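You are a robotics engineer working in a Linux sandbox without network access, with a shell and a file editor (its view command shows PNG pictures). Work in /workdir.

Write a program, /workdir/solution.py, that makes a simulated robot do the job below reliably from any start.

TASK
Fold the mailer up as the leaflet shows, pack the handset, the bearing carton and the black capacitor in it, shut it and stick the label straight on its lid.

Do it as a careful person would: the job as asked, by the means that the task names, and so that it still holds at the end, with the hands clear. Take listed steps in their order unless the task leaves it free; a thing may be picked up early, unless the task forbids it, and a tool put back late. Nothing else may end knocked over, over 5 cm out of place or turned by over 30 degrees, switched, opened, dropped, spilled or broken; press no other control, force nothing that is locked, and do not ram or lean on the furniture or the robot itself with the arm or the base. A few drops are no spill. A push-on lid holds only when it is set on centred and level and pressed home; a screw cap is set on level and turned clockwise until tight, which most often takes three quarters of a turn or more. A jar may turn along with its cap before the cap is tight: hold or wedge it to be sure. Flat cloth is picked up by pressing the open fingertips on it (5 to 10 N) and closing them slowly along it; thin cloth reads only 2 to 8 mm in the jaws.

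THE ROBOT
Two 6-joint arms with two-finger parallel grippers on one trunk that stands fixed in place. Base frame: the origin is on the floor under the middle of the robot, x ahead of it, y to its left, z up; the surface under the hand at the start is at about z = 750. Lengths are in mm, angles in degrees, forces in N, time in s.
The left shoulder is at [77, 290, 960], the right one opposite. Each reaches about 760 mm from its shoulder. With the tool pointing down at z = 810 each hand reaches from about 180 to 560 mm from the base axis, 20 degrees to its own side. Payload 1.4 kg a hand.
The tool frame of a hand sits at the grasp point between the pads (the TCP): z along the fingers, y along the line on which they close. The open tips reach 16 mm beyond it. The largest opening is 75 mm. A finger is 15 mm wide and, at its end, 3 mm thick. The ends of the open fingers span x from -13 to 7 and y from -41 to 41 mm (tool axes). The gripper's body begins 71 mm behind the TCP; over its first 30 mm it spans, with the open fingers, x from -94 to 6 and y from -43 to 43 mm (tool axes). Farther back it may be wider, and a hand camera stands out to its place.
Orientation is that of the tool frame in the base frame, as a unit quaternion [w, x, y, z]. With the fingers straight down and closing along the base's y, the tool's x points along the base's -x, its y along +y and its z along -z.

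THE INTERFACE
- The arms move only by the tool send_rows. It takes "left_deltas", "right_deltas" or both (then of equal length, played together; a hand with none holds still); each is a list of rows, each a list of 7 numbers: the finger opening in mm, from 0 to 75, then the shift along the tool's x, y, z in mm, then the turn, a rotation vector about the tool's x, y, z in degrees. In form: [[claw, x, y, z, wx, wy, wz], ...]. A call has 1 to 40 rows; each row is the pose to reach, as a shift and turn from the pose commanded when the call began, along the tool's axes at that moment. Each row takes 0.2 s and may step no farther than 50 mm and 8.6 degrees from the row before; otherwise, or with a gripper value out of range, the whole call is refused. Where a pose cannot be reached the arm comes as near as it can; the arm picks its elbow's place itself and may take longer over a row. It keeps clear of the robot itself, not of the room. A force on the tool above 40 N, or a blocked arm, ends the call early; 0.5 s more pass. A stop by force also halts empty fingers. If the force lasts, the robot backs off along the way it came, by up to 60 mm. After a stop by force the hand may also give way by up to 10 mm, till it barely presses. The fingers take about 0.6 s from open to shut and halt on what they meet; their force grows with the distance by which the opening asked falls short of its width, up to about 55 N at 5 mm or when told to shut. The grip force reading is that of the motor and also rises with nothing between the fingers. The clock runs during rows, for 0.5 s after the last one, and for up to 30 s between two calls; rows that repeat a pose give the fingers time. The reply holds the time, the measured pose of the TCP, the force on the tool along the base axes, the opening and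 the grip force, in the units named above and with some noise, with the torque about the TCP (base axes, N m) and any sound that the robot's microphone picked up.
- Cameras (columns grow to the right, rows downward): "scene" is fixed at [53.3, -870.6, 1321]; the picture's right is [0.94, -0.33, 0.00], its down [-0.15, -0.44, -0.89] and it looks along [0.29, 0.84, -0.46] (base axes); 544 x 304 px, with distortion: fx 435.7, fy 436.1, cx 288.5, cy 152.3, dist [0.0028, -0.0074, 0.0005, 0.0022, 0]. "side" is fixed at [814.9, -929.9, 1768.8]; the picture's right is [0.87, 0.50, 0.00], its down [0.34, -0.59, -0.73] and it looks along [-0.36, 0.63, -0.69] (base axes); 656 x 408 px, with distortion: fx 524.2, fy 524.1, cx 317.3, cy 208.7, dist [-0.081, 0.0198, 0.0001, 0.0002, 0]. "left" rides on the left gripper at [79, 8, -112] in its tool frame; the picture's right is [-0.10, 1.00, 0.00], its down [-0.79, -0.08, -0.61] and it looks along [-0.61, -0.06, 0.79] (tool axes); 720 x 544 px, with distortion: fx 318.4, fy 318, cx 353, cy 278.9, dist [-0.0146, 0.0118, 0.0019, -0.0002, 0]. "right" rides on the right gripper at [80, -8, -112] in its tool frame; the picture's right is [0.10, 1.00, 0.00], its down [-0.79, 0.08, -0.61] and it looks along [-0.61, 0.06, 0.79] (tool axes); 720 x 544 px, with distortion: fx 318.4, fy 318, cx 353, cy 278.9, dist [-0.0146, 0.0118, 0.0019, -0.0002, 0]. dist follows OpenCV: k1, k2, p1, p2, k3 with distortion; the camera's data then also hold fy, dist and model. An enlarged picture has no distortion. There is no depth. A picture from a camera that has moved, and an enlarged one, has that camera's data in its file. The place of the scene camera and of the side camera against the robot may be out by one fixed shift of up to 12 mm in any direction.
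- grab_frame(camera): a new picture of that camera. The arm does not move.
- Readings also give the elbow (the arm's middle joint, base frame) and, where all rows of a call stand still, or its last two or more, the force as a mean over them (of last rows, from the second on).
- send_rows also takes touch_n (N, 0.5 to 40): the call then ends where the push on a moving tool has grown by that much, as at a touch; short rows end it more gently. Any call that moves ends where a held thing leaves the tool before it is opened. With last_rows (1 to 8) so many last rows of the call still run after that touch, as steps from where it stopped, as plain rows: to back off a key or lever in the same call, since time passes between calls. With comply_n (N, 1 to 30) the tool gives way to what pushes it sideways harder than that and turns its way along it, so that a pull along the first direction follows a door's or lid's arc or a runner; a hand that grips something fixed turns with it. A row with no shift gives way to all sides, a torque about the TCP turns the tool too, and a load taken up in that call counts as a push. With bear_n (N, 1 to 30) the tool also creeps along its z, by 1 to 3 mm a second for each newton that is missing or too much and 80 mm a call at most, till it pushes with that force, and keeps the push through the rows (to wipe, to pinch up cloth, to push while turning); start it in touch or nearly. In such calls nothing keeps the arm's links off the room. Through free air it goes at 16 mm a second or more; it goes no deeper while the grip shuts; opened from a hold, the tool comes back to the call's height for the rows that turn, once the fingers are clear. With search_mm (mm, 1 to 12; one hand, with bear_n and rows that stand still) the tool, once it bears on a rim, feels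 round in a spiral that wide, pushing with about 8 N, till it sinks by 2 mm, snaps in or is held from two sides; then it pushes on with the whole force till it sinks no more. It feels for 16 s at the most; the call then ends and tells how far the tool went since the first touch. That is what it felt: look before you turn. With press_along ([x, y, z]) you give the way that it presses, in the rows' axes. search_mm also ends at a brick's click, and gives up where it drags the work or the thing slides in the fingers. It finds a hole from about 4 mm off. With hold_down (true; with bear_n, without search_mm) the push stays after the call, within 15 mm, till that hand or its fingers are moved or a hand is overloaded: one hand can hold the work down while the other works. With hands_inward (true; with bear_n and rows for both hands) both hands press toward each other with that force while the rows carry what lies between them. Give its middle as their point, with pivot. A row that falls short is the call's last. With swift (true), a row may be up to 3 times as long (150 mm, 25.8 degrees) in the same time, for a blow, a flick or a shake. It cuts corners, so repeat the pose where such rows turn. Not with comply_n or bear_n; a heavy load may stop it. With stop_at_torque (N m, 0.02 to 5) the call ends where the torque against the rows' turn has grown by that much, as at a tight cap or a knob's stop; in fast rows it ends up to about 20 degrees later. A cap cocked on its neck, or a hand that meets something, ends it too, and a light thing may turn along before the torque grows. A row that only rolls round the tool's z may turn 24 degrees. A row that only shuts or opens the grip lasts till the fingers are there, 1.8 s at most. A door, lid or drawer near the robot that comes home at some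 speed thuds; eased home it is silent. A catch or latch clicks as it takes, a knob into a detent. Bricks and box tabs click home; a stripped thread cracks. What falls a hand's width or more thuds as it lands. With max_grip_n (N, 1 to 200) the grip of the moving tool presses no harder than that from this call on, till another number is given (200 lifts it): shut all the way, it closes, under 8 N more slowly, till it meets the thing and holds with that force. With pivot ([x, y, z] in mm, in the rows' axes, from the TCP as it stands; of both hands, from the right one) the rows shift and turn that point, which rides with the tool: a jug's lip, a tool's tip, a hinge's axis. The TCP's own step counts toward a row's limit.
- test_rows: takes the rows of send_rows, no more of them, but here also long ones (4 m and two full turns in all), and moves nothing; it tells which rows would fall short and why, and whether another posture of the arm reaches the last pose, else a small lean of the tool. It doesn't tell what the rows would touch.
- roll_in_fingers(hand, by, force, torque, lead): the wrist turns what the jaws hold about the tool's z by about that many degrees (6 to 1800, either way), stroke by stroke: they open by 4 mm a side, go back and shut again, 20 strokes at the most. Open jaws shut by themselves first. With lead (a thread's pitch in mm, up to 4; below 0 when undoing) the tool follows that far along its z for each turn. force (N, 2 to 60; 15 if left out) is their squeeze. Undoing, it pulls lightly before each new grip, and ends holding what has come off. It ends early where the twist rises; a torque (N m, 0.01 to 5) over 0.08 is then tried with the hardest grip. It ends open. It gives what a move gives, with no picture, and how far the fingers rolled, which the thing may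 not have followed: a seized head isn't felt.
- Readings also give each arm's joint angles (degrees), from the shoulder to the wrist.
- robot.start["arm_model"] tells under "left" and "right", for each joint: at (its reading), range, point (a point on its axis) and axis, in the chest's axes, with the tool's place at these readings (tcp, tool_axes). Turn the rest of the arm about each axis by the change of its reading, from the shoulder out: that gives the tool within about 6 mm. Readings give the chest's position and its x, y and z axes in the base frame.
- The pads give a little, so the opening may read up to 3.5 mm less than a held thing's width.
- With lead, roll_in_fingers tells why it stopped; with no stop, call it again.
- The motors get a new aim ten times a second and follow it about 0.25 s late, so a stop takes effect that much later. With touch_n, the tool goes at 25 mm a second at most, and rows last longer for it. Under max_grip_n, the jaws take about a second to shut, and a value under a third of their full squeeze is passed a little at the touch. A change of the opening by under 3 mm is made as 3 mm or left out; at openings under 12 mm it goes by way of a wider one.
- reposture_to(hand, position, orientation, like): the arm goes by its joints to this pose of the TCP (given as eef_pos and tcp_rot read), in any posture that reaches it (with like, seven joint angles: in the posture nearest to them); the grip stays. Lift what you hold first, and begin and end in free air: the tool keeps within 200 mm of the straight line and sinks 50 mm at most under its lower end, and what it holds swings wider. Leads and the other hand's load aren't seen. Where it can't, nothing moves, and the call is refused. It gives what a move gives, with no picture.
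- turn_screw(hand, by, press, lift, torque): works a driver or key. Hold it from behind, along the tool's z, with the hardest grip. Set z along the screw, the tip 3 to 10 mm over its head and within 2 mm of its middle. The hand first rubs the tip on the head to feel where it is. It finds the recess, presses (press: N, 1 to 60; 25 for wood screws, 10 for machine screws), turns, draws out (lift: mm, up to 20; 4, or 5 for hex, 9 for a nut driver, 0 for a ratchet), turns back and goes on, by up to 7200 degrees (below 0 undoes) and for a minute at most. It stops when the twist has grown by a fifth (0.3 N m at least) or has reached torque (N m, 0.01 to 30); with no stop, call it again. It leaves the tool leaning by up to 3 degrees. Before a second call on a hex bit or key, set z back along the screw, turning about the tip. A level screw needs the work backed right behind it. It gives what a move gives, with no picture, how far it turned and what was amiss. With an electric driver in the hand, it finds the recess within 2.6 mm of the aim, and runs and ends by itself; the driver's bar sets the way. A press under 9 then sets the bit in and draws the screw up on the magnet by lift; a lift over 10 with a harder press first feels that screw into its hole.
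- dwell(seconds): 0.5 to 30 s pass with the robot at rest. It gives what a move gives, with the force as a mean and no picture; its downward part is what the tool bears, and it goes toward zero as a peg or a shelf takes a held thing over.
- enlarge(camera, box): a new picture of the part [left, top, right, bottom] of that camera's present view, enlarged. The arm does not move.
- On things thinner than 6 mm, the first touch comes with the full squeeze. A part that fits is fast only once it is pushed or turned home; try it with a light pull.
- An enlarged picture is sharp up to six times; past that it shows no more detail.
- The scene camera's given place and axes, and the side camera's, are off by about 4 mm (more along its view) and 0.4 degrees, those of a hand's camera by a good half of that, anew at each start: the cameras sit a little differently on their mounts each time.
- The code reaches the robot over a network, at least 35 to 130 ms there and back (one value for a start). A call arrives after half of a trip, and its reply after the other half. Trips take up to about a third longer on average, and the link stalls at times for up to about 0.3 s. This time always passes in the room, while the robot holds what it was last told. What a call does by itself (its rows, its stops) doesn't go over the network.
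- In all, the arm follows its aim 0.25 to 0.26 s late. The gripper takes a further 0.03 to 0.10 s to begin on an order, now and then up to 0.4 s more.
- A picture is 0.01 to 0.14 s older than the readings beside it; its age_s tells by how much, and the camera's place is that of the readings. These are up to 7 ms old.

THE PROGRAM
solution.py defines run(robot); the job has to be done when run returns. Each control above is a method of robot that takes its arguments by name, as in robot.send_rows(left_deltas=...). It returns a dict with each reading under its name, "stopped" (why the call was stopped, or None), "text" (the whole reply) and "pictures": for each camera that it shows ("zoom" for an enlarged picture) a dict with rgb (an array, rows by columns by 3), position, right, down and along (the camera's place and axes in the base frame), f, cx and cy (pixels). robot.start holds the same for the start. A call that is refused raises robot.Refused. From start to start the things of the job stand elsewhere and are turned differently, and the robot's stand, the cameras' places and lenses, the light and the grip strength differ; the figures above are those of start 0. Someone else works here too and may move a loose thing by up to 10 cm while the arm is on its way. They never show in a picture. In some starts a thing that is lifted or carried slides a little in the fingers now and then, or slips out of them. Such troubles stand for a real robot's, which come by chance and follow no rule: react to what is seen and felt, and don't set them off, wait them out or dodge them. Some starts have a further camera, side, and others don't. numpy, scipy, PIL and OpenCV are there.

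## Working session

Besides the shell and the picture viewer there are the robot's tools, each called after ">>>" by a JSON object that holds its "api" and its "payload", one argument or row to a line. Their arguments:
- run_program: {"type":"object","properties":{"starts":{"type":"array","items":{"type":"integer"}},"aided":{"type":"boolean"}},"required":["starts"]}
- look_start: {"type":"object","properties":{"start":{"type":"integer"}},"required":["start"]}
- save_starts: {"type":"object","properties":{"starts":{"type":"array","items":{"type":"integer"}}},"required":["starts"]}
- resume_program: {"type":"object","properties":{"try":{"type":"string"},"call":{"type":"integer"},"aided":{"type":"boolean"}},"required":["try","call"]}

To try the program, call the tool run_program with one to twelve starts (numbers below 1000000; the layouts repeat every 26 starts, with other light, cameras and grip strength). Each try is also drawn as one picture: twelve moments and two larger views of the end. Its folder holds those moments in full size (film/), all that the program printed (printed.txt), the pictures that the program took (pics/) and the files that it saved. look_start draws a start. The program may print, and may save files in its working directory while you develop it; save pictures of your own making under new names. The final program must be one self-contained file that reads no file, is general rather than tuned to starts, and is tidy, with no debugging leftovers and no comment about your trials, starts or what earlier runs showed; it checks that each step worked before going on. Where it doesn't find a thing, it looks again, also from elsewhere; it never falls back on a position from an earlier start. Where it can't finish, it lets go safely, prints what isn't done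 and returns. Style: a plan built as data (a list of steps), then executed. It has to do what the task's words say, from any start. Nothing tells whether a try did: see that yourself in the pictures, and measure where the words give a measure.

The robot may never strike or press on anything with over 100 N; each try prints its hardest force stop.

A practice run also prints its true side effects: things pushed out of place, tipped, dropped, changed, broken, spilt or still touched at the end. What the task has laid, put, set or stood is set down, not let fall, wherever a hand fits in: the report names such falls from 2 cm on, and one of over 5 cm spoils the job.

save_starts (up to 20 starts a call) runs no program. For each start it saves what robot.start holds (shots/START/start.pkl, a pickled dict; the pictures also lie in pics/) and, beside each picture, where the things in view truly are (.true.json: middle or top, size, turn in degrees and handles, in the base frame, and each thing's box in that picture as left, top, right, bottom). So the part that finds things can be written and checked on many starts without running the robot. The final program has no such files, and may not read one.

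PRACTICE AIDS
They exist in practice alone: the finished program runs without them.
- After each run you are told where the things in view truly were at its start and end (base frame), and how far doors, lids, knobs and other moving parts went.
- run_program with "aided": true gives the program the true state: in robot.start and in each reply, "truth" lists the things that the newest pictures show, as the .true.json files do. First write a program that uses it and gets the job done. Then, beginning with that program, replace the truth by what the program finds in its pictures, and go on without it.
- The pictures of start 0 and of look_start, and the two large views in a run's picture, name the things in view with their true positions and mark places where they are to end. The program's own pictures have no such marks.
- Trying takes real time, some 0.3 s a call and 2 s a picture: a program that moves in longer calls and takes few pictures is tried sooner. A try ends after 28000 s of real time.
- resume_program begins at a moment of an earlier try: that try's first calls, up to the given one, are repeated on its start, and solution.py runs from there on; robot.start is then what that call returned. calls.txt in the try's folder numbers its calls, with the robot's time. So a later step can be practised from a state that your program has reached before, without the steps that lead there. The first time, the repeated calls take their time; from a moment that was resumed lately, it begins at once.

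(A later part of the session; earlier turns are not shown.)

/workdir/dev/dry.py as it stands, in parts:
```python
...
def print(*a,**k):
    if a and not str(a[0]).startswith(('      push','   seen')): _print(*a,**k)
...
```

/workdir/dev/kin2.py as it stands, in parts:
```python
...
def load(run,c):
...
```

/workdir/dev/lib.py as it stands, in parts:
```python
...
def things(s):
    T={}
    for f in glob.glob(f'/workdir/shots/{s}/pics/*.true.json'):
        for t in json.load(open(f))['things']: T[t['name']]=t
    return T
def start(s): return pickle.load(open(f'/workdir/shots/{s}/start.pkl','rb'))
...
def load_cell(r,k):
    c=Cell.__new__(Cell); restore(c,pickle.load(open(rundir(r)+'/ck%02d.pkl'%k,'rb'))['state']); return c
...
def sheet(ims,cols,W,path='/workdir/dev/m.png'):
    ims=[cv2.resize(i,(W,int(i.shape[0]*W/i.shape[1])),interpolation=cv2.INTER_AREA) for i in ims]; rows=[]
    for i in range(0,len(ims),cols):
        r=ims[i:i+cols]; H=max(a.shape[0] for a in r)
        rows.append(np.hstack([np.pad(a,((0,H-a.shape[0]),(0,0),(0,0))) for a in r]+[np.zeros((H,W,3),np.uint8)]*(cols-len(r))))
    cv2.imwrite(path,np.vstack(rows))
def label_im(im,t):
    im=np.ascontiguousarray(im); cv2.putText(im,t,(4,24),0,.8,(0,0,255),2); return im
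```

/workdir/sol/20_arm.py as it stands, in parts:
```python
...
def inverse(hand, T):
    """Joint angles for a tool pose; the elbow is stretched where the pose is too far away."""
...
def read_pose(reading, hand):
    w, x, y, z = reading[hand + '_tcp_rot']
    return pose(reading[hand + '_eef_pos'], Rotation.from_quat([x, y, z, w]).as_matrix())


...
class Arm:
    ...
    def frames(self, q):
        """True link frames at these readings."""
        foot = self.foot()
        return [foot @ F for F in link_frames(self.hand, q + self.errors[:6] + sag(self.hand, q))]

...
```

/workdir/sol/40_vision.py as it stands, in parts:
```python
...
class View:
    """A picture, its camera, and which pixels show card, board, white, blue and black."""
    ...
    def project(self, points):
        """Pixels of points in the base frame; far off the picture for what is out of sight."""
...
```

```bash
cd /workdir; ls -la --time-style=full-iso runs/076_start*/printed.txt | cut -c30-; cut -c1-250 runs/076_start3/printed.txt | grep -v "tip(m)" | sed 's/(true/(T/; s/tilt /t/' | sed -n '1,75p' | cut -c1-215
```

```text
3 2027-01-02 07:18:23.535556496 +0000 runs/076_start12/printed.txt
6 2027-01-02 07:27:32.307627008 +0000 runs/076_start2/printed.txt
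6 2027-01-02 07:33:58.237021512 +0000 runs/076_start22/printed.txt
8 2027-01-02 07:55:47.082265065 +0000 runs/076_start3/printed.txt
== 0 find_mailer  (call 0)
== 1 calibrate_arms  (call 0)
   [52 t54 real 86 cpu 5] M [327.5 -41.1 762.8] yaw -0.1 (T [327.5 -41.1 763. ] -0 t0) 
== 2 survey  (call 52)
   [71 t70 real 25 cpu 3] M [327.5 -41.1 762.8] yaw -0.1 (T [327.5 -41.1 763. ] -0 t0) 
== 3 clear_space  (call 71)
== 4 slide_to_edge  (call 71)
   MOVED 90 mailer [337. -40. 763.] -> [299. -37. 763.] yaw -100.0 t0
   [105 t98 real 79 cpu 4] M [286.4 -38.2 762.8] yaw -11.6 (T [286.5 -38.1 763. ] -11 t0) 
== 5 tip_blank  (call 105)
   MOVED 118 mailer [296. -37. 763.] -> [292. -37. 786.] yaw -101.0 t12
   [121 t110 real 27 cpu 3] M [283.5 -37.6 784.9] yaw -11.7 (T [282.5 -38.  785. ] -11 t11) front 0/-5
== 6 take_wing  (call 121)
   [129 t121 real 27 cpu 0] M [283.5 -37.6 784.9] yaw -11.7 (T [282.5 -40.  783. ] -12 t10) LW 27/25 RFE 0/3
== 7 bend_front_wall  (call 129)
   MOVED 139 mailer [285. -38. 776.] -> [258. -32. 812.] yaw -103.0 t61
   MOVED 141 mailer [258. -32. 812.] -> [281. -37. 788.] yaw -103.0 t26
   [143 t151 real 99 cpu 11] M [279.7 -36.  789.1] yaw -11.4 (T [271.5 -38.  788. ] -12 t25) front 28/26 LW 27/26
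== 8 carry_blank  (call 143)
   MOVED 147 mailer [281. -37. 788.] -> [434.  -3. 790.] yaw -90.0 t25
   [152 t160 real 27 cpu 1] M [423.6  -3.6 790.3] yaw -0.8 (T [424.5  -4.2 790. ] -0 t25) front 25/? lid 5/2 LW 27/24 RO 0/3
== 9 bend_back_wall  (call 152)
   MOVED 158 mailer [433.  -3. 789.] -> [437.  -3. 764.] yaw -90.0 t1
   [163 t183 swung] M [428.9  -3.7 762.8] yaw -0.8 (T [427.5  -3.2 763. ] 1 t0) front 25/26 back 64/63 lid 5/? LW 27/24
   [163 t183 real 70 cpu 12] M [428.9  -3.7 762.8] yaw -0.8 (T [427.5  -3.2 763. ] 1 t0) front 25/26 back 64/63 lid 5/? LW 27/24
== 10 raise_back_wall  (call 163)
   [170 t190 regrasped] M [428.9  -3.7 762.8] yaw -0.8 (T [427.5  -3.2 763. ] 1 t0) front 25/26 back 64/? lid 5/7 LW 27/8
   [173 t193 pin leaves] M [428.9  -3.7 762.8] yaw -0.8 (T [427.5  -3.2 763. ] 1 t0) front 25/26 back 125/135 lid 5/? LW 27/-1
   [179 t198 unpinned] M [428.9  -3.7 762.8] yaw -0.8 (T [427.5  -4.2 763. ] -0 t0) front 25/? back 153/? lid 5/-6 LW 27/-1
   [184 t202 over] M [428.9  -3.7 762.8] yaw -0.8 (T [430.5  -1.2 763. ] 1 t0) front 25/26 back 153/? lid 5/14 LBE 0/-9 LW 27/-9
   [197 t217 real 108 cpu 2] M [439.5  -7.  762.8] yaw 5.9 (T [439.5  -6.3 763. ] 6 t0) front 25/26 back 85/? lid 3/2 LW 3/2
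== 11 raise_front_wall  (call 197)
   [226 t243 pushed] M [439.5  -7.  762.8] yaw 5.9 (T [439.5  -7.3 763. ] 6 t0) front 147/140 back 85/86 lid 3/? LFE 0/-4 LW 3/? RFE 0/-4
   [235 t252 swept] M [439.8  -8.3 761.8] yaw 5.8 (T [439.5  -7.3 763. ] 6 t0) front 80/81 back 85/86 lid 3/2 LW 3/2
   [243 t257 real 108 cpu 6] M [439.9  -7.6 761.8] yaw 5.9 (T [439.5  -7.3 763. ] 6 t0) front 80/81 back 85/? lid 3/2 LW 3/2
== 12 hold_box right (call 243)
   [257 t267 real 28 cpu 1] M [440.1  -4.7 761.7] yaw 5.5 (T [439.5  -6.3 763. ] 6 t0) front 85/89 back 85/82 lid 3/2 LW 3/2
== 13 fold_ear left back (call 257)
   [279 t286 pushed] M [440.1  -4.7 761.7] yaw 5.5 (T [439.5  -6.3 763. ] 6 t0) front 85/89 back 77/74 lid 3/? LBE 149/145 LW 3/2
   [288 t296 swept] M [439.3  -5.  761.6] yaw 5.8 (T [439.5  -6.3 763. ] 6 t0) front 87/89 back 64/64 lid 3/? LBE 86/84 LW 3/2
   [288 t296 real 135 cpu 3] M [439.3  -5.  761.6] yaw 5.8 (T [439.5  -6.3 763. ] 6 t0) front 87/89 back 64/64 lid 3/? LBE 86/84 LW 3/2
== 14 fold_ear left front (call 288)
   [312 t316 pushed] M [439.3  -5.  761.6] yaw 5.8 (T [439.5  -6.3 763. ] 6 t0) front 87/89 back 64/64 lid 3/? LFE 149/154 LBE 86/84 LW 3/?
   [321 t324 swept] M [439.3  -4.4 761.6] yaw 5.9 (T [439.5  -5.3 763. ] 6 t0) front 90/89 back 63/64 lid 3/? LFE 91/90 LBE 86/84 LW 3/?
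   [321 t324 real 145 cpu 5] M [439.3  -4.4 761.6] yaw 5.9 (T [439.5  -5.3 763. ] 6 t0) front 90/89 back 63/64 lid 3/? LFE 91/90 LBE 86/84 LW 3/?
== 15 square_back_wall left (call 321)
   [330 t336 squared] M [439.3  -4.4 761.6] yaw 5.9 (T [439.5  -5.3 764. ] 6 t1) front 90/91 back 95/92 lid 3/4 LFE 91/90 LBE 86/84 LW 3/14
   [338 t342 real 91 cpu 1] M [439.4  -5.5 761.5] yaw 5.7 (T [439.5  -5.3 763. ] 6 t0) front 90/89 back 87/86 lid 2/3 LFE 91/90 LBE 86/?
== 16 roll_side left (call 338)
   MOVED 341 mailer [449.  -4. 763.] -> [449.  -5. 778.] yaw -84.0 t7
   [364 t359 upright] M [437.    1.3 761.3] yaw 5.5 (T [438.5  -3.3 763. ] 6 t0) front 90/90 back 87/86 lid 2/3 LFE 91/90 LBE 86/84 LO 90/1 LT 59/? LI 30/?
   [381 t372 squeezed] M [437.    1.3 761.3] yaw 5.5 (T [438.5  -0.3 763. ] 6 t0) front 90/90 back 87/86 LFE 91/90 LBE 86/84 LO 90/1 LT 90/0 LI 90/-0
   [384 t378 slid] M [437.    1.3 761.3] yaw 5.5 (T [436.5  -2.3 763. ] 5 t0) front 90/92 back 87/86 LFE 91/90 LBE 86/84 LO 90/1 LT 90/0 LI 90/-0
   [393 t385 squeezed] M [437.    1.3 761.3] yaw 5.5 (T [437.5  -1.3 763. ] 5 t0) front 90/90 back 87/? LFE 91/89 LBE 86/84 LO 90/0 LT 90/0 LI 90/-0
FAILED Trouble('a move is out of reach: left hand would fall short: row 28, 29, 30, 31, 32, 33, 34 (row 28: the arm would meet the other arm; short by 3.0 mm and 0.0 degrees; no clear posture reaches the last pose f
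   [398 t385 fail] M [437.    1.3 761.3] yaw 5.5 (T [437.5  -1.3 763. ] 5 t0) front 90/90 back 87/? LFE 91/89 LBE 86/84 LO 90/0 LT 90/0 LI 90/-0
Trying to fold the left ears in and roll the left wall over them: a move is out of reach: left hand would fall short: row 28, 29, 30, 31, 32, 33, 34 (row 28: the arm would meet the other arm; short by 3.0 mm and 0.0
   [422 t399 recovered] M [439.   -2.1 762.9] yaw 5.8 (T [438.5  -1.3 763. ] 6 t0) front 90/? back 85/? lid 2/3 LFE 95/90 LBE 86/84 LT -5/? LI 4/?
== 12 hold_box right (call 422)
   [438 t410 real 26 cpu 1] M [437.4  -3.9 762.8] yaw 5.6 (T [438.5  -1.3 763. ] 6 t0) front 88/89 back 85/82 LFE 95/90 LBE 86/? LT -5/? LI 4/?
== 13 fold_ear left back (call 438)
== 14 fold_ear left front (call 438)
== 15 square_back_wall left (call 438)
   [447 t418 squared] M [437.4  -3.9 762.8] yaw 5.6 (T [438.5  -1.3 766. ] 6 t3) front 88/92 back 95/92 lid 2/6 LFE 95/90 LBE 86/84 LT -5/? LI 4/? LW 2/5
   [455 t422 real 53 cpu 1] M [437.6  -2.2 762.7] yaw 5.7 (T [438.5  -1.3 763. ] 6 t0) front 88/89 back 87/86 lid 2/3 LFE 95/90 LBE 86/? LT -5/? LI 4/?
== 16 roll_side left (call 455)
   MOVED 458 mailer [448.   0. 763.] -> [448.   0. 778.] yaw -84.0 t6
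   MOVED 473 mailer [447.  -6. 775.] -> [447.   1. 764.] yaw -84.0 t1
   [481 t441 upright] M [437.7   1.5 762.5] yaw 4.9 (T [437.5  -0.3 763. ] 6 t0) front 88/90 back 87/? lid 2/3 LFE 95/90 LBE 86/90 LO 90/90 LT 19/33 LI 26/13
   [498 t454 squeezed] M [437.7   1.5 762.5] yaw 4.9 (T [438.5   0.7 763. ] 5 t0) front 88/90 back 87/86 LFE 95/90 LBE 86/90 LO 90/90 LT 90/76 LI 90/104
   SOUND 500 heard click, click
   [501 t461 slid] M [437.7   1.5 762.5] yaw 4.9 (T [438.5   0.7 763. ] 5 t0) front 88/90 back 87/87 LFE 95/90 LBE 86/90 LO 90/90 LT 90/88 LI 90/92
   [513 t469 real 201 cpu 3] M [437.8   1.7 762.7] yaw 5.3 (T [438.5   0.7 763. ] 5 t0) front 88/90 back 87/87 LFE 95/90 LBE 86/? LO 89/90 LT 90/88 LI 83/92
== 17 release_box right (call 513)
   [525 t476 real 16 cpu 1] M [439.1  -0.1 762.8] yaw 5.1 (T [438.5   0.7 763. ] 5 t0) front 89/? back 87/? LFE 95/90 LBE 86/90 LO 89/90 LT 90/88 LI 83/92
```

```bash
cd /workdir; cat dev/v.py; sed -n '/== 7/,/== 10/p' runs/076_start2/printed.txt | cut -c1-230; sed -n '/== 18/,/== 28/p' runs/076_start3/printed.txt | sed 's/LFE.*RFE/RFE/' | cut -c1-200; ls runs/076_start12/v* | tail -22 | xargs -n1 basename | tr '\n' ' '; ls runs/076_start3/v08* | xargs -n1 basename | tr '\n' ' '; ls runs/076_start3/v03[3-6]* | xargs -n1 basename | tr '\n' ' '; ls runs/076_start2/v02[789]* | xargs -n1 basename | tr '\n' ' '
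```

```text
# v.py run cols width [o] n n n-m ...   (o: overlay belief)
exec(open('/workdir/dev/lib.py').read())
r=sys.argv[1]; a=sys.argv[4:]; N=view_numbers(r); sel=[]
for x in a:
    if x=='o': continue
    if x.startswith('-'): sel+=N[int(x):]
    elif '-' in x: lo,hi=map(int,x.split('-')); sel+=[n for n in N if lo<=n<=hi]
    else: sel.append(int(x))
ims=[]
for n in sel:
    v,c=load_view(r,n); ims.append(label_im(overlay(v,c.mailer) if 'o' in a else v.raw[:,:,::-1].copy(),'%d %s'%(n,v.name)))
sheet(ims,int(sys.argv[2]),int(sys.argv[3])); print(sel)
== 7 bend_front_wall  (call 251)
   MOVED 253 mailer [388.  63. 797.] -> [390.  60. 782.] yaw -101.0 tilt 10
   MOVED 263 mailer [391.  60. 777.] -> [361.  67. 814.] yaw -102.0 tilt 64
   MOVED 265 mailer [361.  67. 814.] -> [385.  62. 791.] yaw -102.0 tilt 30
   [267 t259 real 82 cpu 6] M [391.   67.2 789.1] yaw -11.1 (true [387.8  63.6 793. ] -10 tilt 26) front 28/30 LW 27/23
== 8 carry_blank  (call 267)
   MOVED 271 mailer [384.  62. 793.] -> [424.  48. 793.] yaw -88.0 tilt 25
   [276 t265 real 20 cpu 1] M [427.   49.1 794.2] yaw -0.1 (true [427.9  49.7 793. ] 2 tilt 25) front 30/? back -6/1 lid 7/2 LW 27/22 RO 0/3
== 9 bend_back_wall  (call 276)
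   MOVED 282 mailer [423.  48. 792.] -> [431.  49. 763.] yaw -89.0 tilt 0
   [287 t289 swung] M [432.8  49.  762.8] yaw -0.1 (true [435.8  51.8 763. ] 1 tilt 0) front 30/30 back 64/60 lid 7/7 LW 27/23
   [287 ] l tip(m) [103.7 109.6 119.8] miss [-11.2  -3.    4.7] F [6.9 0.  5.6] w 1.6
   [287 ] r tip(m) [-24.5 -63.9   0.8] miss [4.4 3.9 4.5] F [-5.1 -5.2 17.3] w 0.0
   [287 t289 real 73 cpu 11] M [432.8  49.  762.8] yaw -0.1 (true [435.8  51.8 763. ] 1 tilt 0) front 30/30 back 64/60 lid 7/7 LW 27/23
== 10 raise_back_wall  (call 287)
== 18 hold_box left (call 525)
   [539 t487 real 28 cpu 1] M [438.1   0.6 762.8] yaw 5.2 (true [439.5   0.7 763. ] 5 tilt 0) front 88/90 back 87/87 LFE 95/90 LBE 86/90 LO 89/90 LT 90/88 LI 83/92
== 19 shift_box  (call 539)
   MOVED 543 mailer [447.   0. 763.] -> [435.  25. 764.] yaw -90.0 tilt 1
   [551 t494 real 32 cpu 1] M [424.2  25.  762.8] yaw -1.1 (true [424.6  23.8 764. ] -1 tilt 1) front 88/90 back 89/87 LFE 95/90 LBE 86/90 LO 89/90 LT 90/88 LI 83/92
== 20 fold_ear right back (call 551)
   [573 t512 pushed] M [424.2  25.  762.8] yaw -1.1 (true [424.6  23.8 764. ] -1 tilt 1) front 88/90 back 83/87 LFE 95/90 LBE 86/? LO 89/90 LT 90/88 LI 83/92 RBE 149/149
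   [582 t522 swept] M [424.2  23.9 762.9] yaw -0.8 (true [424.6  23.8 764. ] -1 tilt 1) front 88/90 back 89/87 LFE 95/90 LBE 86/90 LO 89/90 LT 90/88 LI 83/92 RBE 86/?
   [582 t522 real 110 cpu 3] M [424.2  23.9 762.9] yaw -0.8 (true [424.6  23.8 764. ] -1 tilt 1) front 88/90 back 89/87 LFE 95/90 LBE 86/90 LO 89/90 LT 90/88 LI 83/92 RBE 86/?
== 21 fold_ear right front (call 582)
   [608 t542 pushed] M [424.2  23.9 762.9] yaw -0.8 (true [424.6  22.8 764. ] -1 tilt 1) front 88/90 back 89/? RFE 149/157 RBE 86/86
   [617 t551 swept] M [423.9  23.  762.7] yaw -0.9 (true [424.6  22.8 764. ] -1 tilt 1) front 88/90 back 89/87 RFE 91/92 RBE 86/?
   [617 t551 real 118 cpu 5] M [423.9  23.  762.7] yaw -0.9 (true [424.6  22.8 764. ] -1 tilt 1) front 88/90 back 89/87 RFE 91/92 RBE 86/?
== 22 roll_side right (call 617)
   MOVED 620 mailer [434.  24. 764.] -> [433.  26. 778.] yaw -91.0 tilt 10
   MOVED 635 mailer [430.  26. 778.] -> [430.  25. 763.] yaw -91.0 tilt 0
   [643 t572 upright] M [419.7  22.5 762.7] yaw -1.4 (true [420.6  23.8 763. ] -1 tilt 0) front 88/90 back 89/? RFE 91/92 RBE 86/90 RO 90/90 RT 21/28 RI 21/13
   [643 ] r tip(m) [ -0.5 -66.   92.2] miss [4.7 3.5 7.5] F [ 0.6 -1.   0.2] w 0.0
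   [660 t585 squeezed] M [419.7  22.5 762.7] yaw -1.4 (true [421.6  22.8 763. ] -1 tilt 0) front 88/90 back 89/? RFE 91/90 RBE 86/90 RO 90/90 RT 90/76 RI 90/104
   [660 ] r tip(m) [ -0.6 -83.6  25.7] miss [0.5 0.  1.3] F [ 0.8  1.6 -1.1] w 6.1
   SOUND 662 heard click, click
   [663 t592 slid] M [419.7  22.5 762.7] yaw -1.4 (true [421.6  22.8 763. ] -1 tilt 0) front 88/90 back 89/? RFE 91/90 RBE 86/90 RO 90/90 RT 90/88 RI 90/92
   [663 ] r tip(m) [ -0.7 -82.4   5.5] miss [ 0.6 -1.3  7.6] F [-0.7  1.   9.7] w 6.3
   [675 t600 real 224 cpu 3] M [421.7  21.5 762.8] yaw -1.1 (true [421.6  22.8 763. ] -1 tilt 0) front 88/90 back 89/89 lid 3/? RFE 91/? RBE 86/? RO 90/? RT 90/88 RI 90/?
== 23 release_box left (call 675)
   [687 t608 real 17 cpu 1] M [421.9  21.6 762.7] yaw -1.3 (true [421.6  22.8 763. ] -1 tilt 0) front 89/? back 89/? RFE 91/? RBE 86/? RO 90/90 RT 90/88 RI 90/92
== 24 park right (call 687)
== 25 put_in bearing carton (call 689)
   [703 t624 gripped] M [421.9  21.6 762.7] yaw -1.3 (true [421.6  22.8 763. ] -1 tilt 0) front 89/90 back 89/89 RFE 91/? RBE 86/? RO 90/? RT 90/? RI 90/?
   [703 ] l tip(m) [-195.4  149.8    3.8] miss [ 0.3 -0.1  1.9] F [-0.7 -0.5  1.9] w 43.7
   MOVED 705 bearing carton [239. 178. 771.] -> [240. 177. 803.] yaw 86.0 tilt 0
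   MOVED 707 bearing carton [240. 177. 803.] -> [491. 301. 803.] yaw 149.0 tilt 0
   MOVED 715 bearing carton [486. 300. 792.] -> [489. 301. 774.] yaw 150.0 tilt 1
   [716 t633 set down] M [421.9  21.6 762.7] yaw -1.3 (true [421.6  22.8 763. ] -1 tilt 0) front 89/90 back 89/89 RFE 91/? RBE 86/? RO 90/? RT 90/? RI 90/?
   [716 ] l tip(m) [ 52.3 280.2   8.1] miss [-0.5 -0.5 -5.3] F [1.  0.4 0.6] w 43.7
   [737 t652 gripped] M [421.9  21.6 762.7] yaw -1.3 (true [421.6  22.8 763. ] -1 tilt 0) front 89/90 back 89/89 RFE 91/? RBE 86/? RO 90/? RT 90/? RI 90/?
   [737 ] l tip(m) [ 53.5 279.4   8. ] miss [0.1 0.2 0.3] F [ 0.8 -0.7  1.1] w 43.5
   MOVED 739 bearing carton [489. 301. 771.] -> [487. 301. 799.] yaw 150.0 tilt 0
   MOVED 741 bearing carton [487. 301. 799.] -> [424.   8. 858.] yaw 179.0 tilt 1
   MOVED 746 bearing carton [424.   8. 858.] -> [423.  10. 796.] yaw 179.0 tilt 1
   MOVED 750 bearing carton [424.  10. 796.] -> [425.   9. 772.] yaw 179.0 tilt 0
   [751 t663 set down] M [421.9  21.6 762.7] yaw -1.3 (true [421.6  22.8 763. ] -1 tilt 0) front 89/90 back 89/89 RFE 91/? RBE 86/90 RO 90/90 RT 90/88 RI 90/92
   [751 ] l tip(m) [ -4.4 -14.4   8.8] miss [-0.7  0.5 -1.9] F [-0.6  0.5  2.2] w 43.5
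   seen [ -3.6 -14.2   0.8]
   [758 t672 real 108 cpu 5] M [421.9  21.6 762.7] yaw -1.3 (true [421.6  22.8 763. ] -1 tilt 0) front 89/90 back 89/89 RFE 91/? RBE 86/? RO 90/? RT 90/? RI 90/?
== 26 slide_over bearing carton (call 758)
   MOVED 764 bearing carton [425.   9. 772.] -> [427. -21. 772.] yaw -176.0 tilt 0
   seen [ -0.9 -43.1   0.8]
   [769 t687 real 21 cpu 0] M [421.9  21.6 762.7] yaw -1.3 (true [421.6  22.8 763. ] -1 tilt 0) front 89/90 back 89/89 RFE 91/? RBE 86/? RO 90/? RT 90/? RI 90/?
== 27 park right (call 769)
== 28 put_in black capacitor (call 771)
v0132.pkl v0141.pkl v0142.pkl v0143.pkl v0144.pkl v0145.pkl v0146.pkl v0147.pkl v0148.pkl v0149.pkl v0150.pkl v0151.pkl v0152.pkl v0161.pkl v0162.pkl v0163.pkl v0164.pkl v0165.pkl v0166.pkl v0167.pkl v0168.pkl v0177.pkl v0802.pkl v0809.pkl v0812.pkl v0821.pkl v0826.pkl v0827.pkl v0828.pkl v0839.pkl v0846.pkl v0861.pkl v0862.pkl v0863.pkl v0864.pkl v0865.pkl v0874.pkl v0875.pkl v0876.pkl v0877.pkl v0878.pkl v0879.pkl v0880.pkl v0881.pkl v0894.pkl v0895.pkl v0896.pkl v0897.pkl v0898.pkl v0330.pkl v0335.pkl v0336.pkl v0337.pkl v0338.pkl v0346.pkl v0347.pkl v0348.pkl v0349.pkl v0361.pkl v0362.pkl v0363.pkl v0274.pkl v0275.pkl v0276.pkl v0287.pkl 
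```

View /workdir/runs/076_start12/film.png

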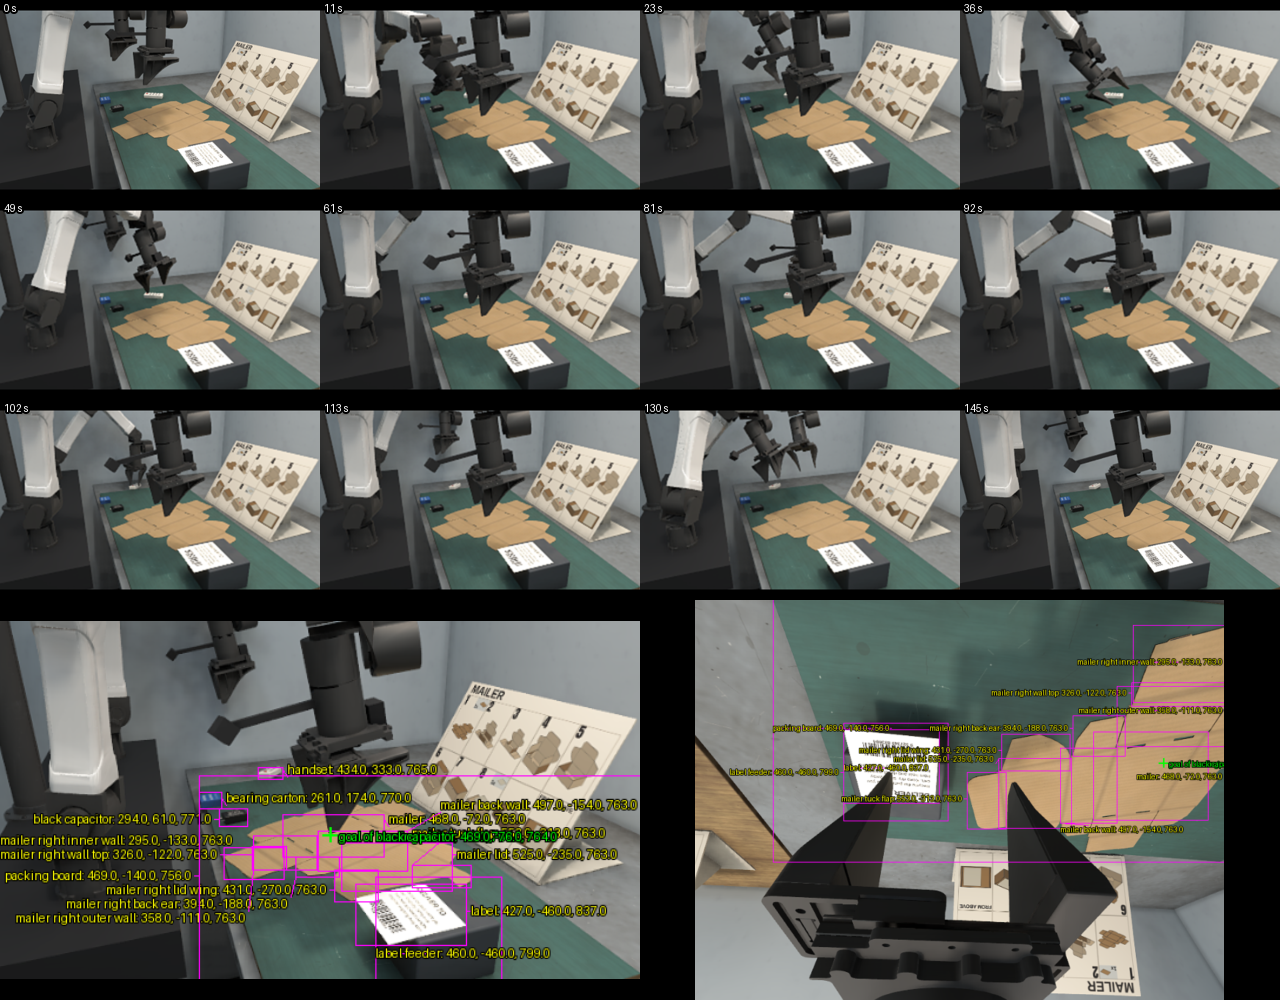

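```bash
cd /workdir; cat > /tmp/t.py <<'E'
exec(open('/workdir/dev/lib.py').read())
c=load_cell('076_start12',3); a=c.arms['left']
for n,r in pickle.load(open('runs/076_start12/log.pkl','rb')):
    if 108<=n<=128 and 'left_eef_pos' in r:
        q=inverse('left',read_pose(r,'left')); F=a.frames(q); print(n,[f[:3,3].round() for f in F[1:]],r.get('left_elbow'),r['stopped'] and 'STOP')
ims=[]
for s in range(26):
    P=start(s)['pictures']; T=things(s); p=P.get('side',P['scene']); v=View(p); im=p['rgb'][:,:,::-1].copy(); L=T['label']['centre']; e=L[0]-178; m=L[1]+320
    for dy,col in ((470,(0,0,255)),(-470,(0,0,255)),(600,(255,0,0)),(-600,(255,0,0))):
        cv2.polylines(im,[v.project(np.array([(e,m+dy,750),(e+440,m+dy,750)])).astype(np.int32)],False,col,1)
    ims.append(label_im(im,str(s)))
sheet(ims[:20],5,390)
E
python3 /tmp/t.py
```

```text
110 [array([ 73., 302., 959.]), array([ 237.,  331., 1163.]), array([ 444.,  368., 1023.]), array([444., 368., 949.]), array([424., 330., 782.])] [243.0, 334.0, 1165.0] None
112 [array([ 73., 302., 959.]), array([ 206.,  326., 1186.]), array([ 441.,  369., 1106.]), array([ 441.,  368., 1032.]), array([418., 330., 866.])] [212.1, 327.8, 1187.0] None
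114 [array([ 73., 302., 959.]), array([ 206.,  326., 1185.]), array([ 442.,  369., 1108.]), array([ 442.,  369., 1034.]), array([419., 330., 868.])] [212.1, 327.8, 1187.0] None
117 [array([ 72., 305., 959.]), array([ 151.,  333., 1209.]), array([ 386.,  416., 1169.]), array([ 390.,  417., 1095.]), array([388., 343., 940.])] [158.0, 335.0, 1210.2] None
120 [array([ 72., 306., 959.]), array([ 165.,  344., 1202.]), array([ 397.,  438., 1168.]), array([ 398.,  438., 1094.]), array([400., 355., 943.])] [170.9, 346.1, 1204.1] STOP
122 [array([ 73., 300., 959.]), array([ 189.,  306., 1196.]), array([ 439.,  321., 1168.]), array([ 438.,  320., 1094.]), array([400., 257., 939.])] [195.0, 307.9, 1197.3] None
125 [array([ 72., 306., 959.]), array([ 190.,  353., 1190.]), array([ 424.,  445., 1172.]), array([ 414.,  441., 1099.]), array([364., 387., 944.])] [195.9, 354.0, 1192.1] STOP
127 [array([ 73., 304., 959.]), array([ 242.,  350., 1156.]), array([ 485.,  415., 1172.]), array([ 491.,  417., 1098.]), array([476., 359., 937.])] [247.9, 352.1, 1157.9] None
```

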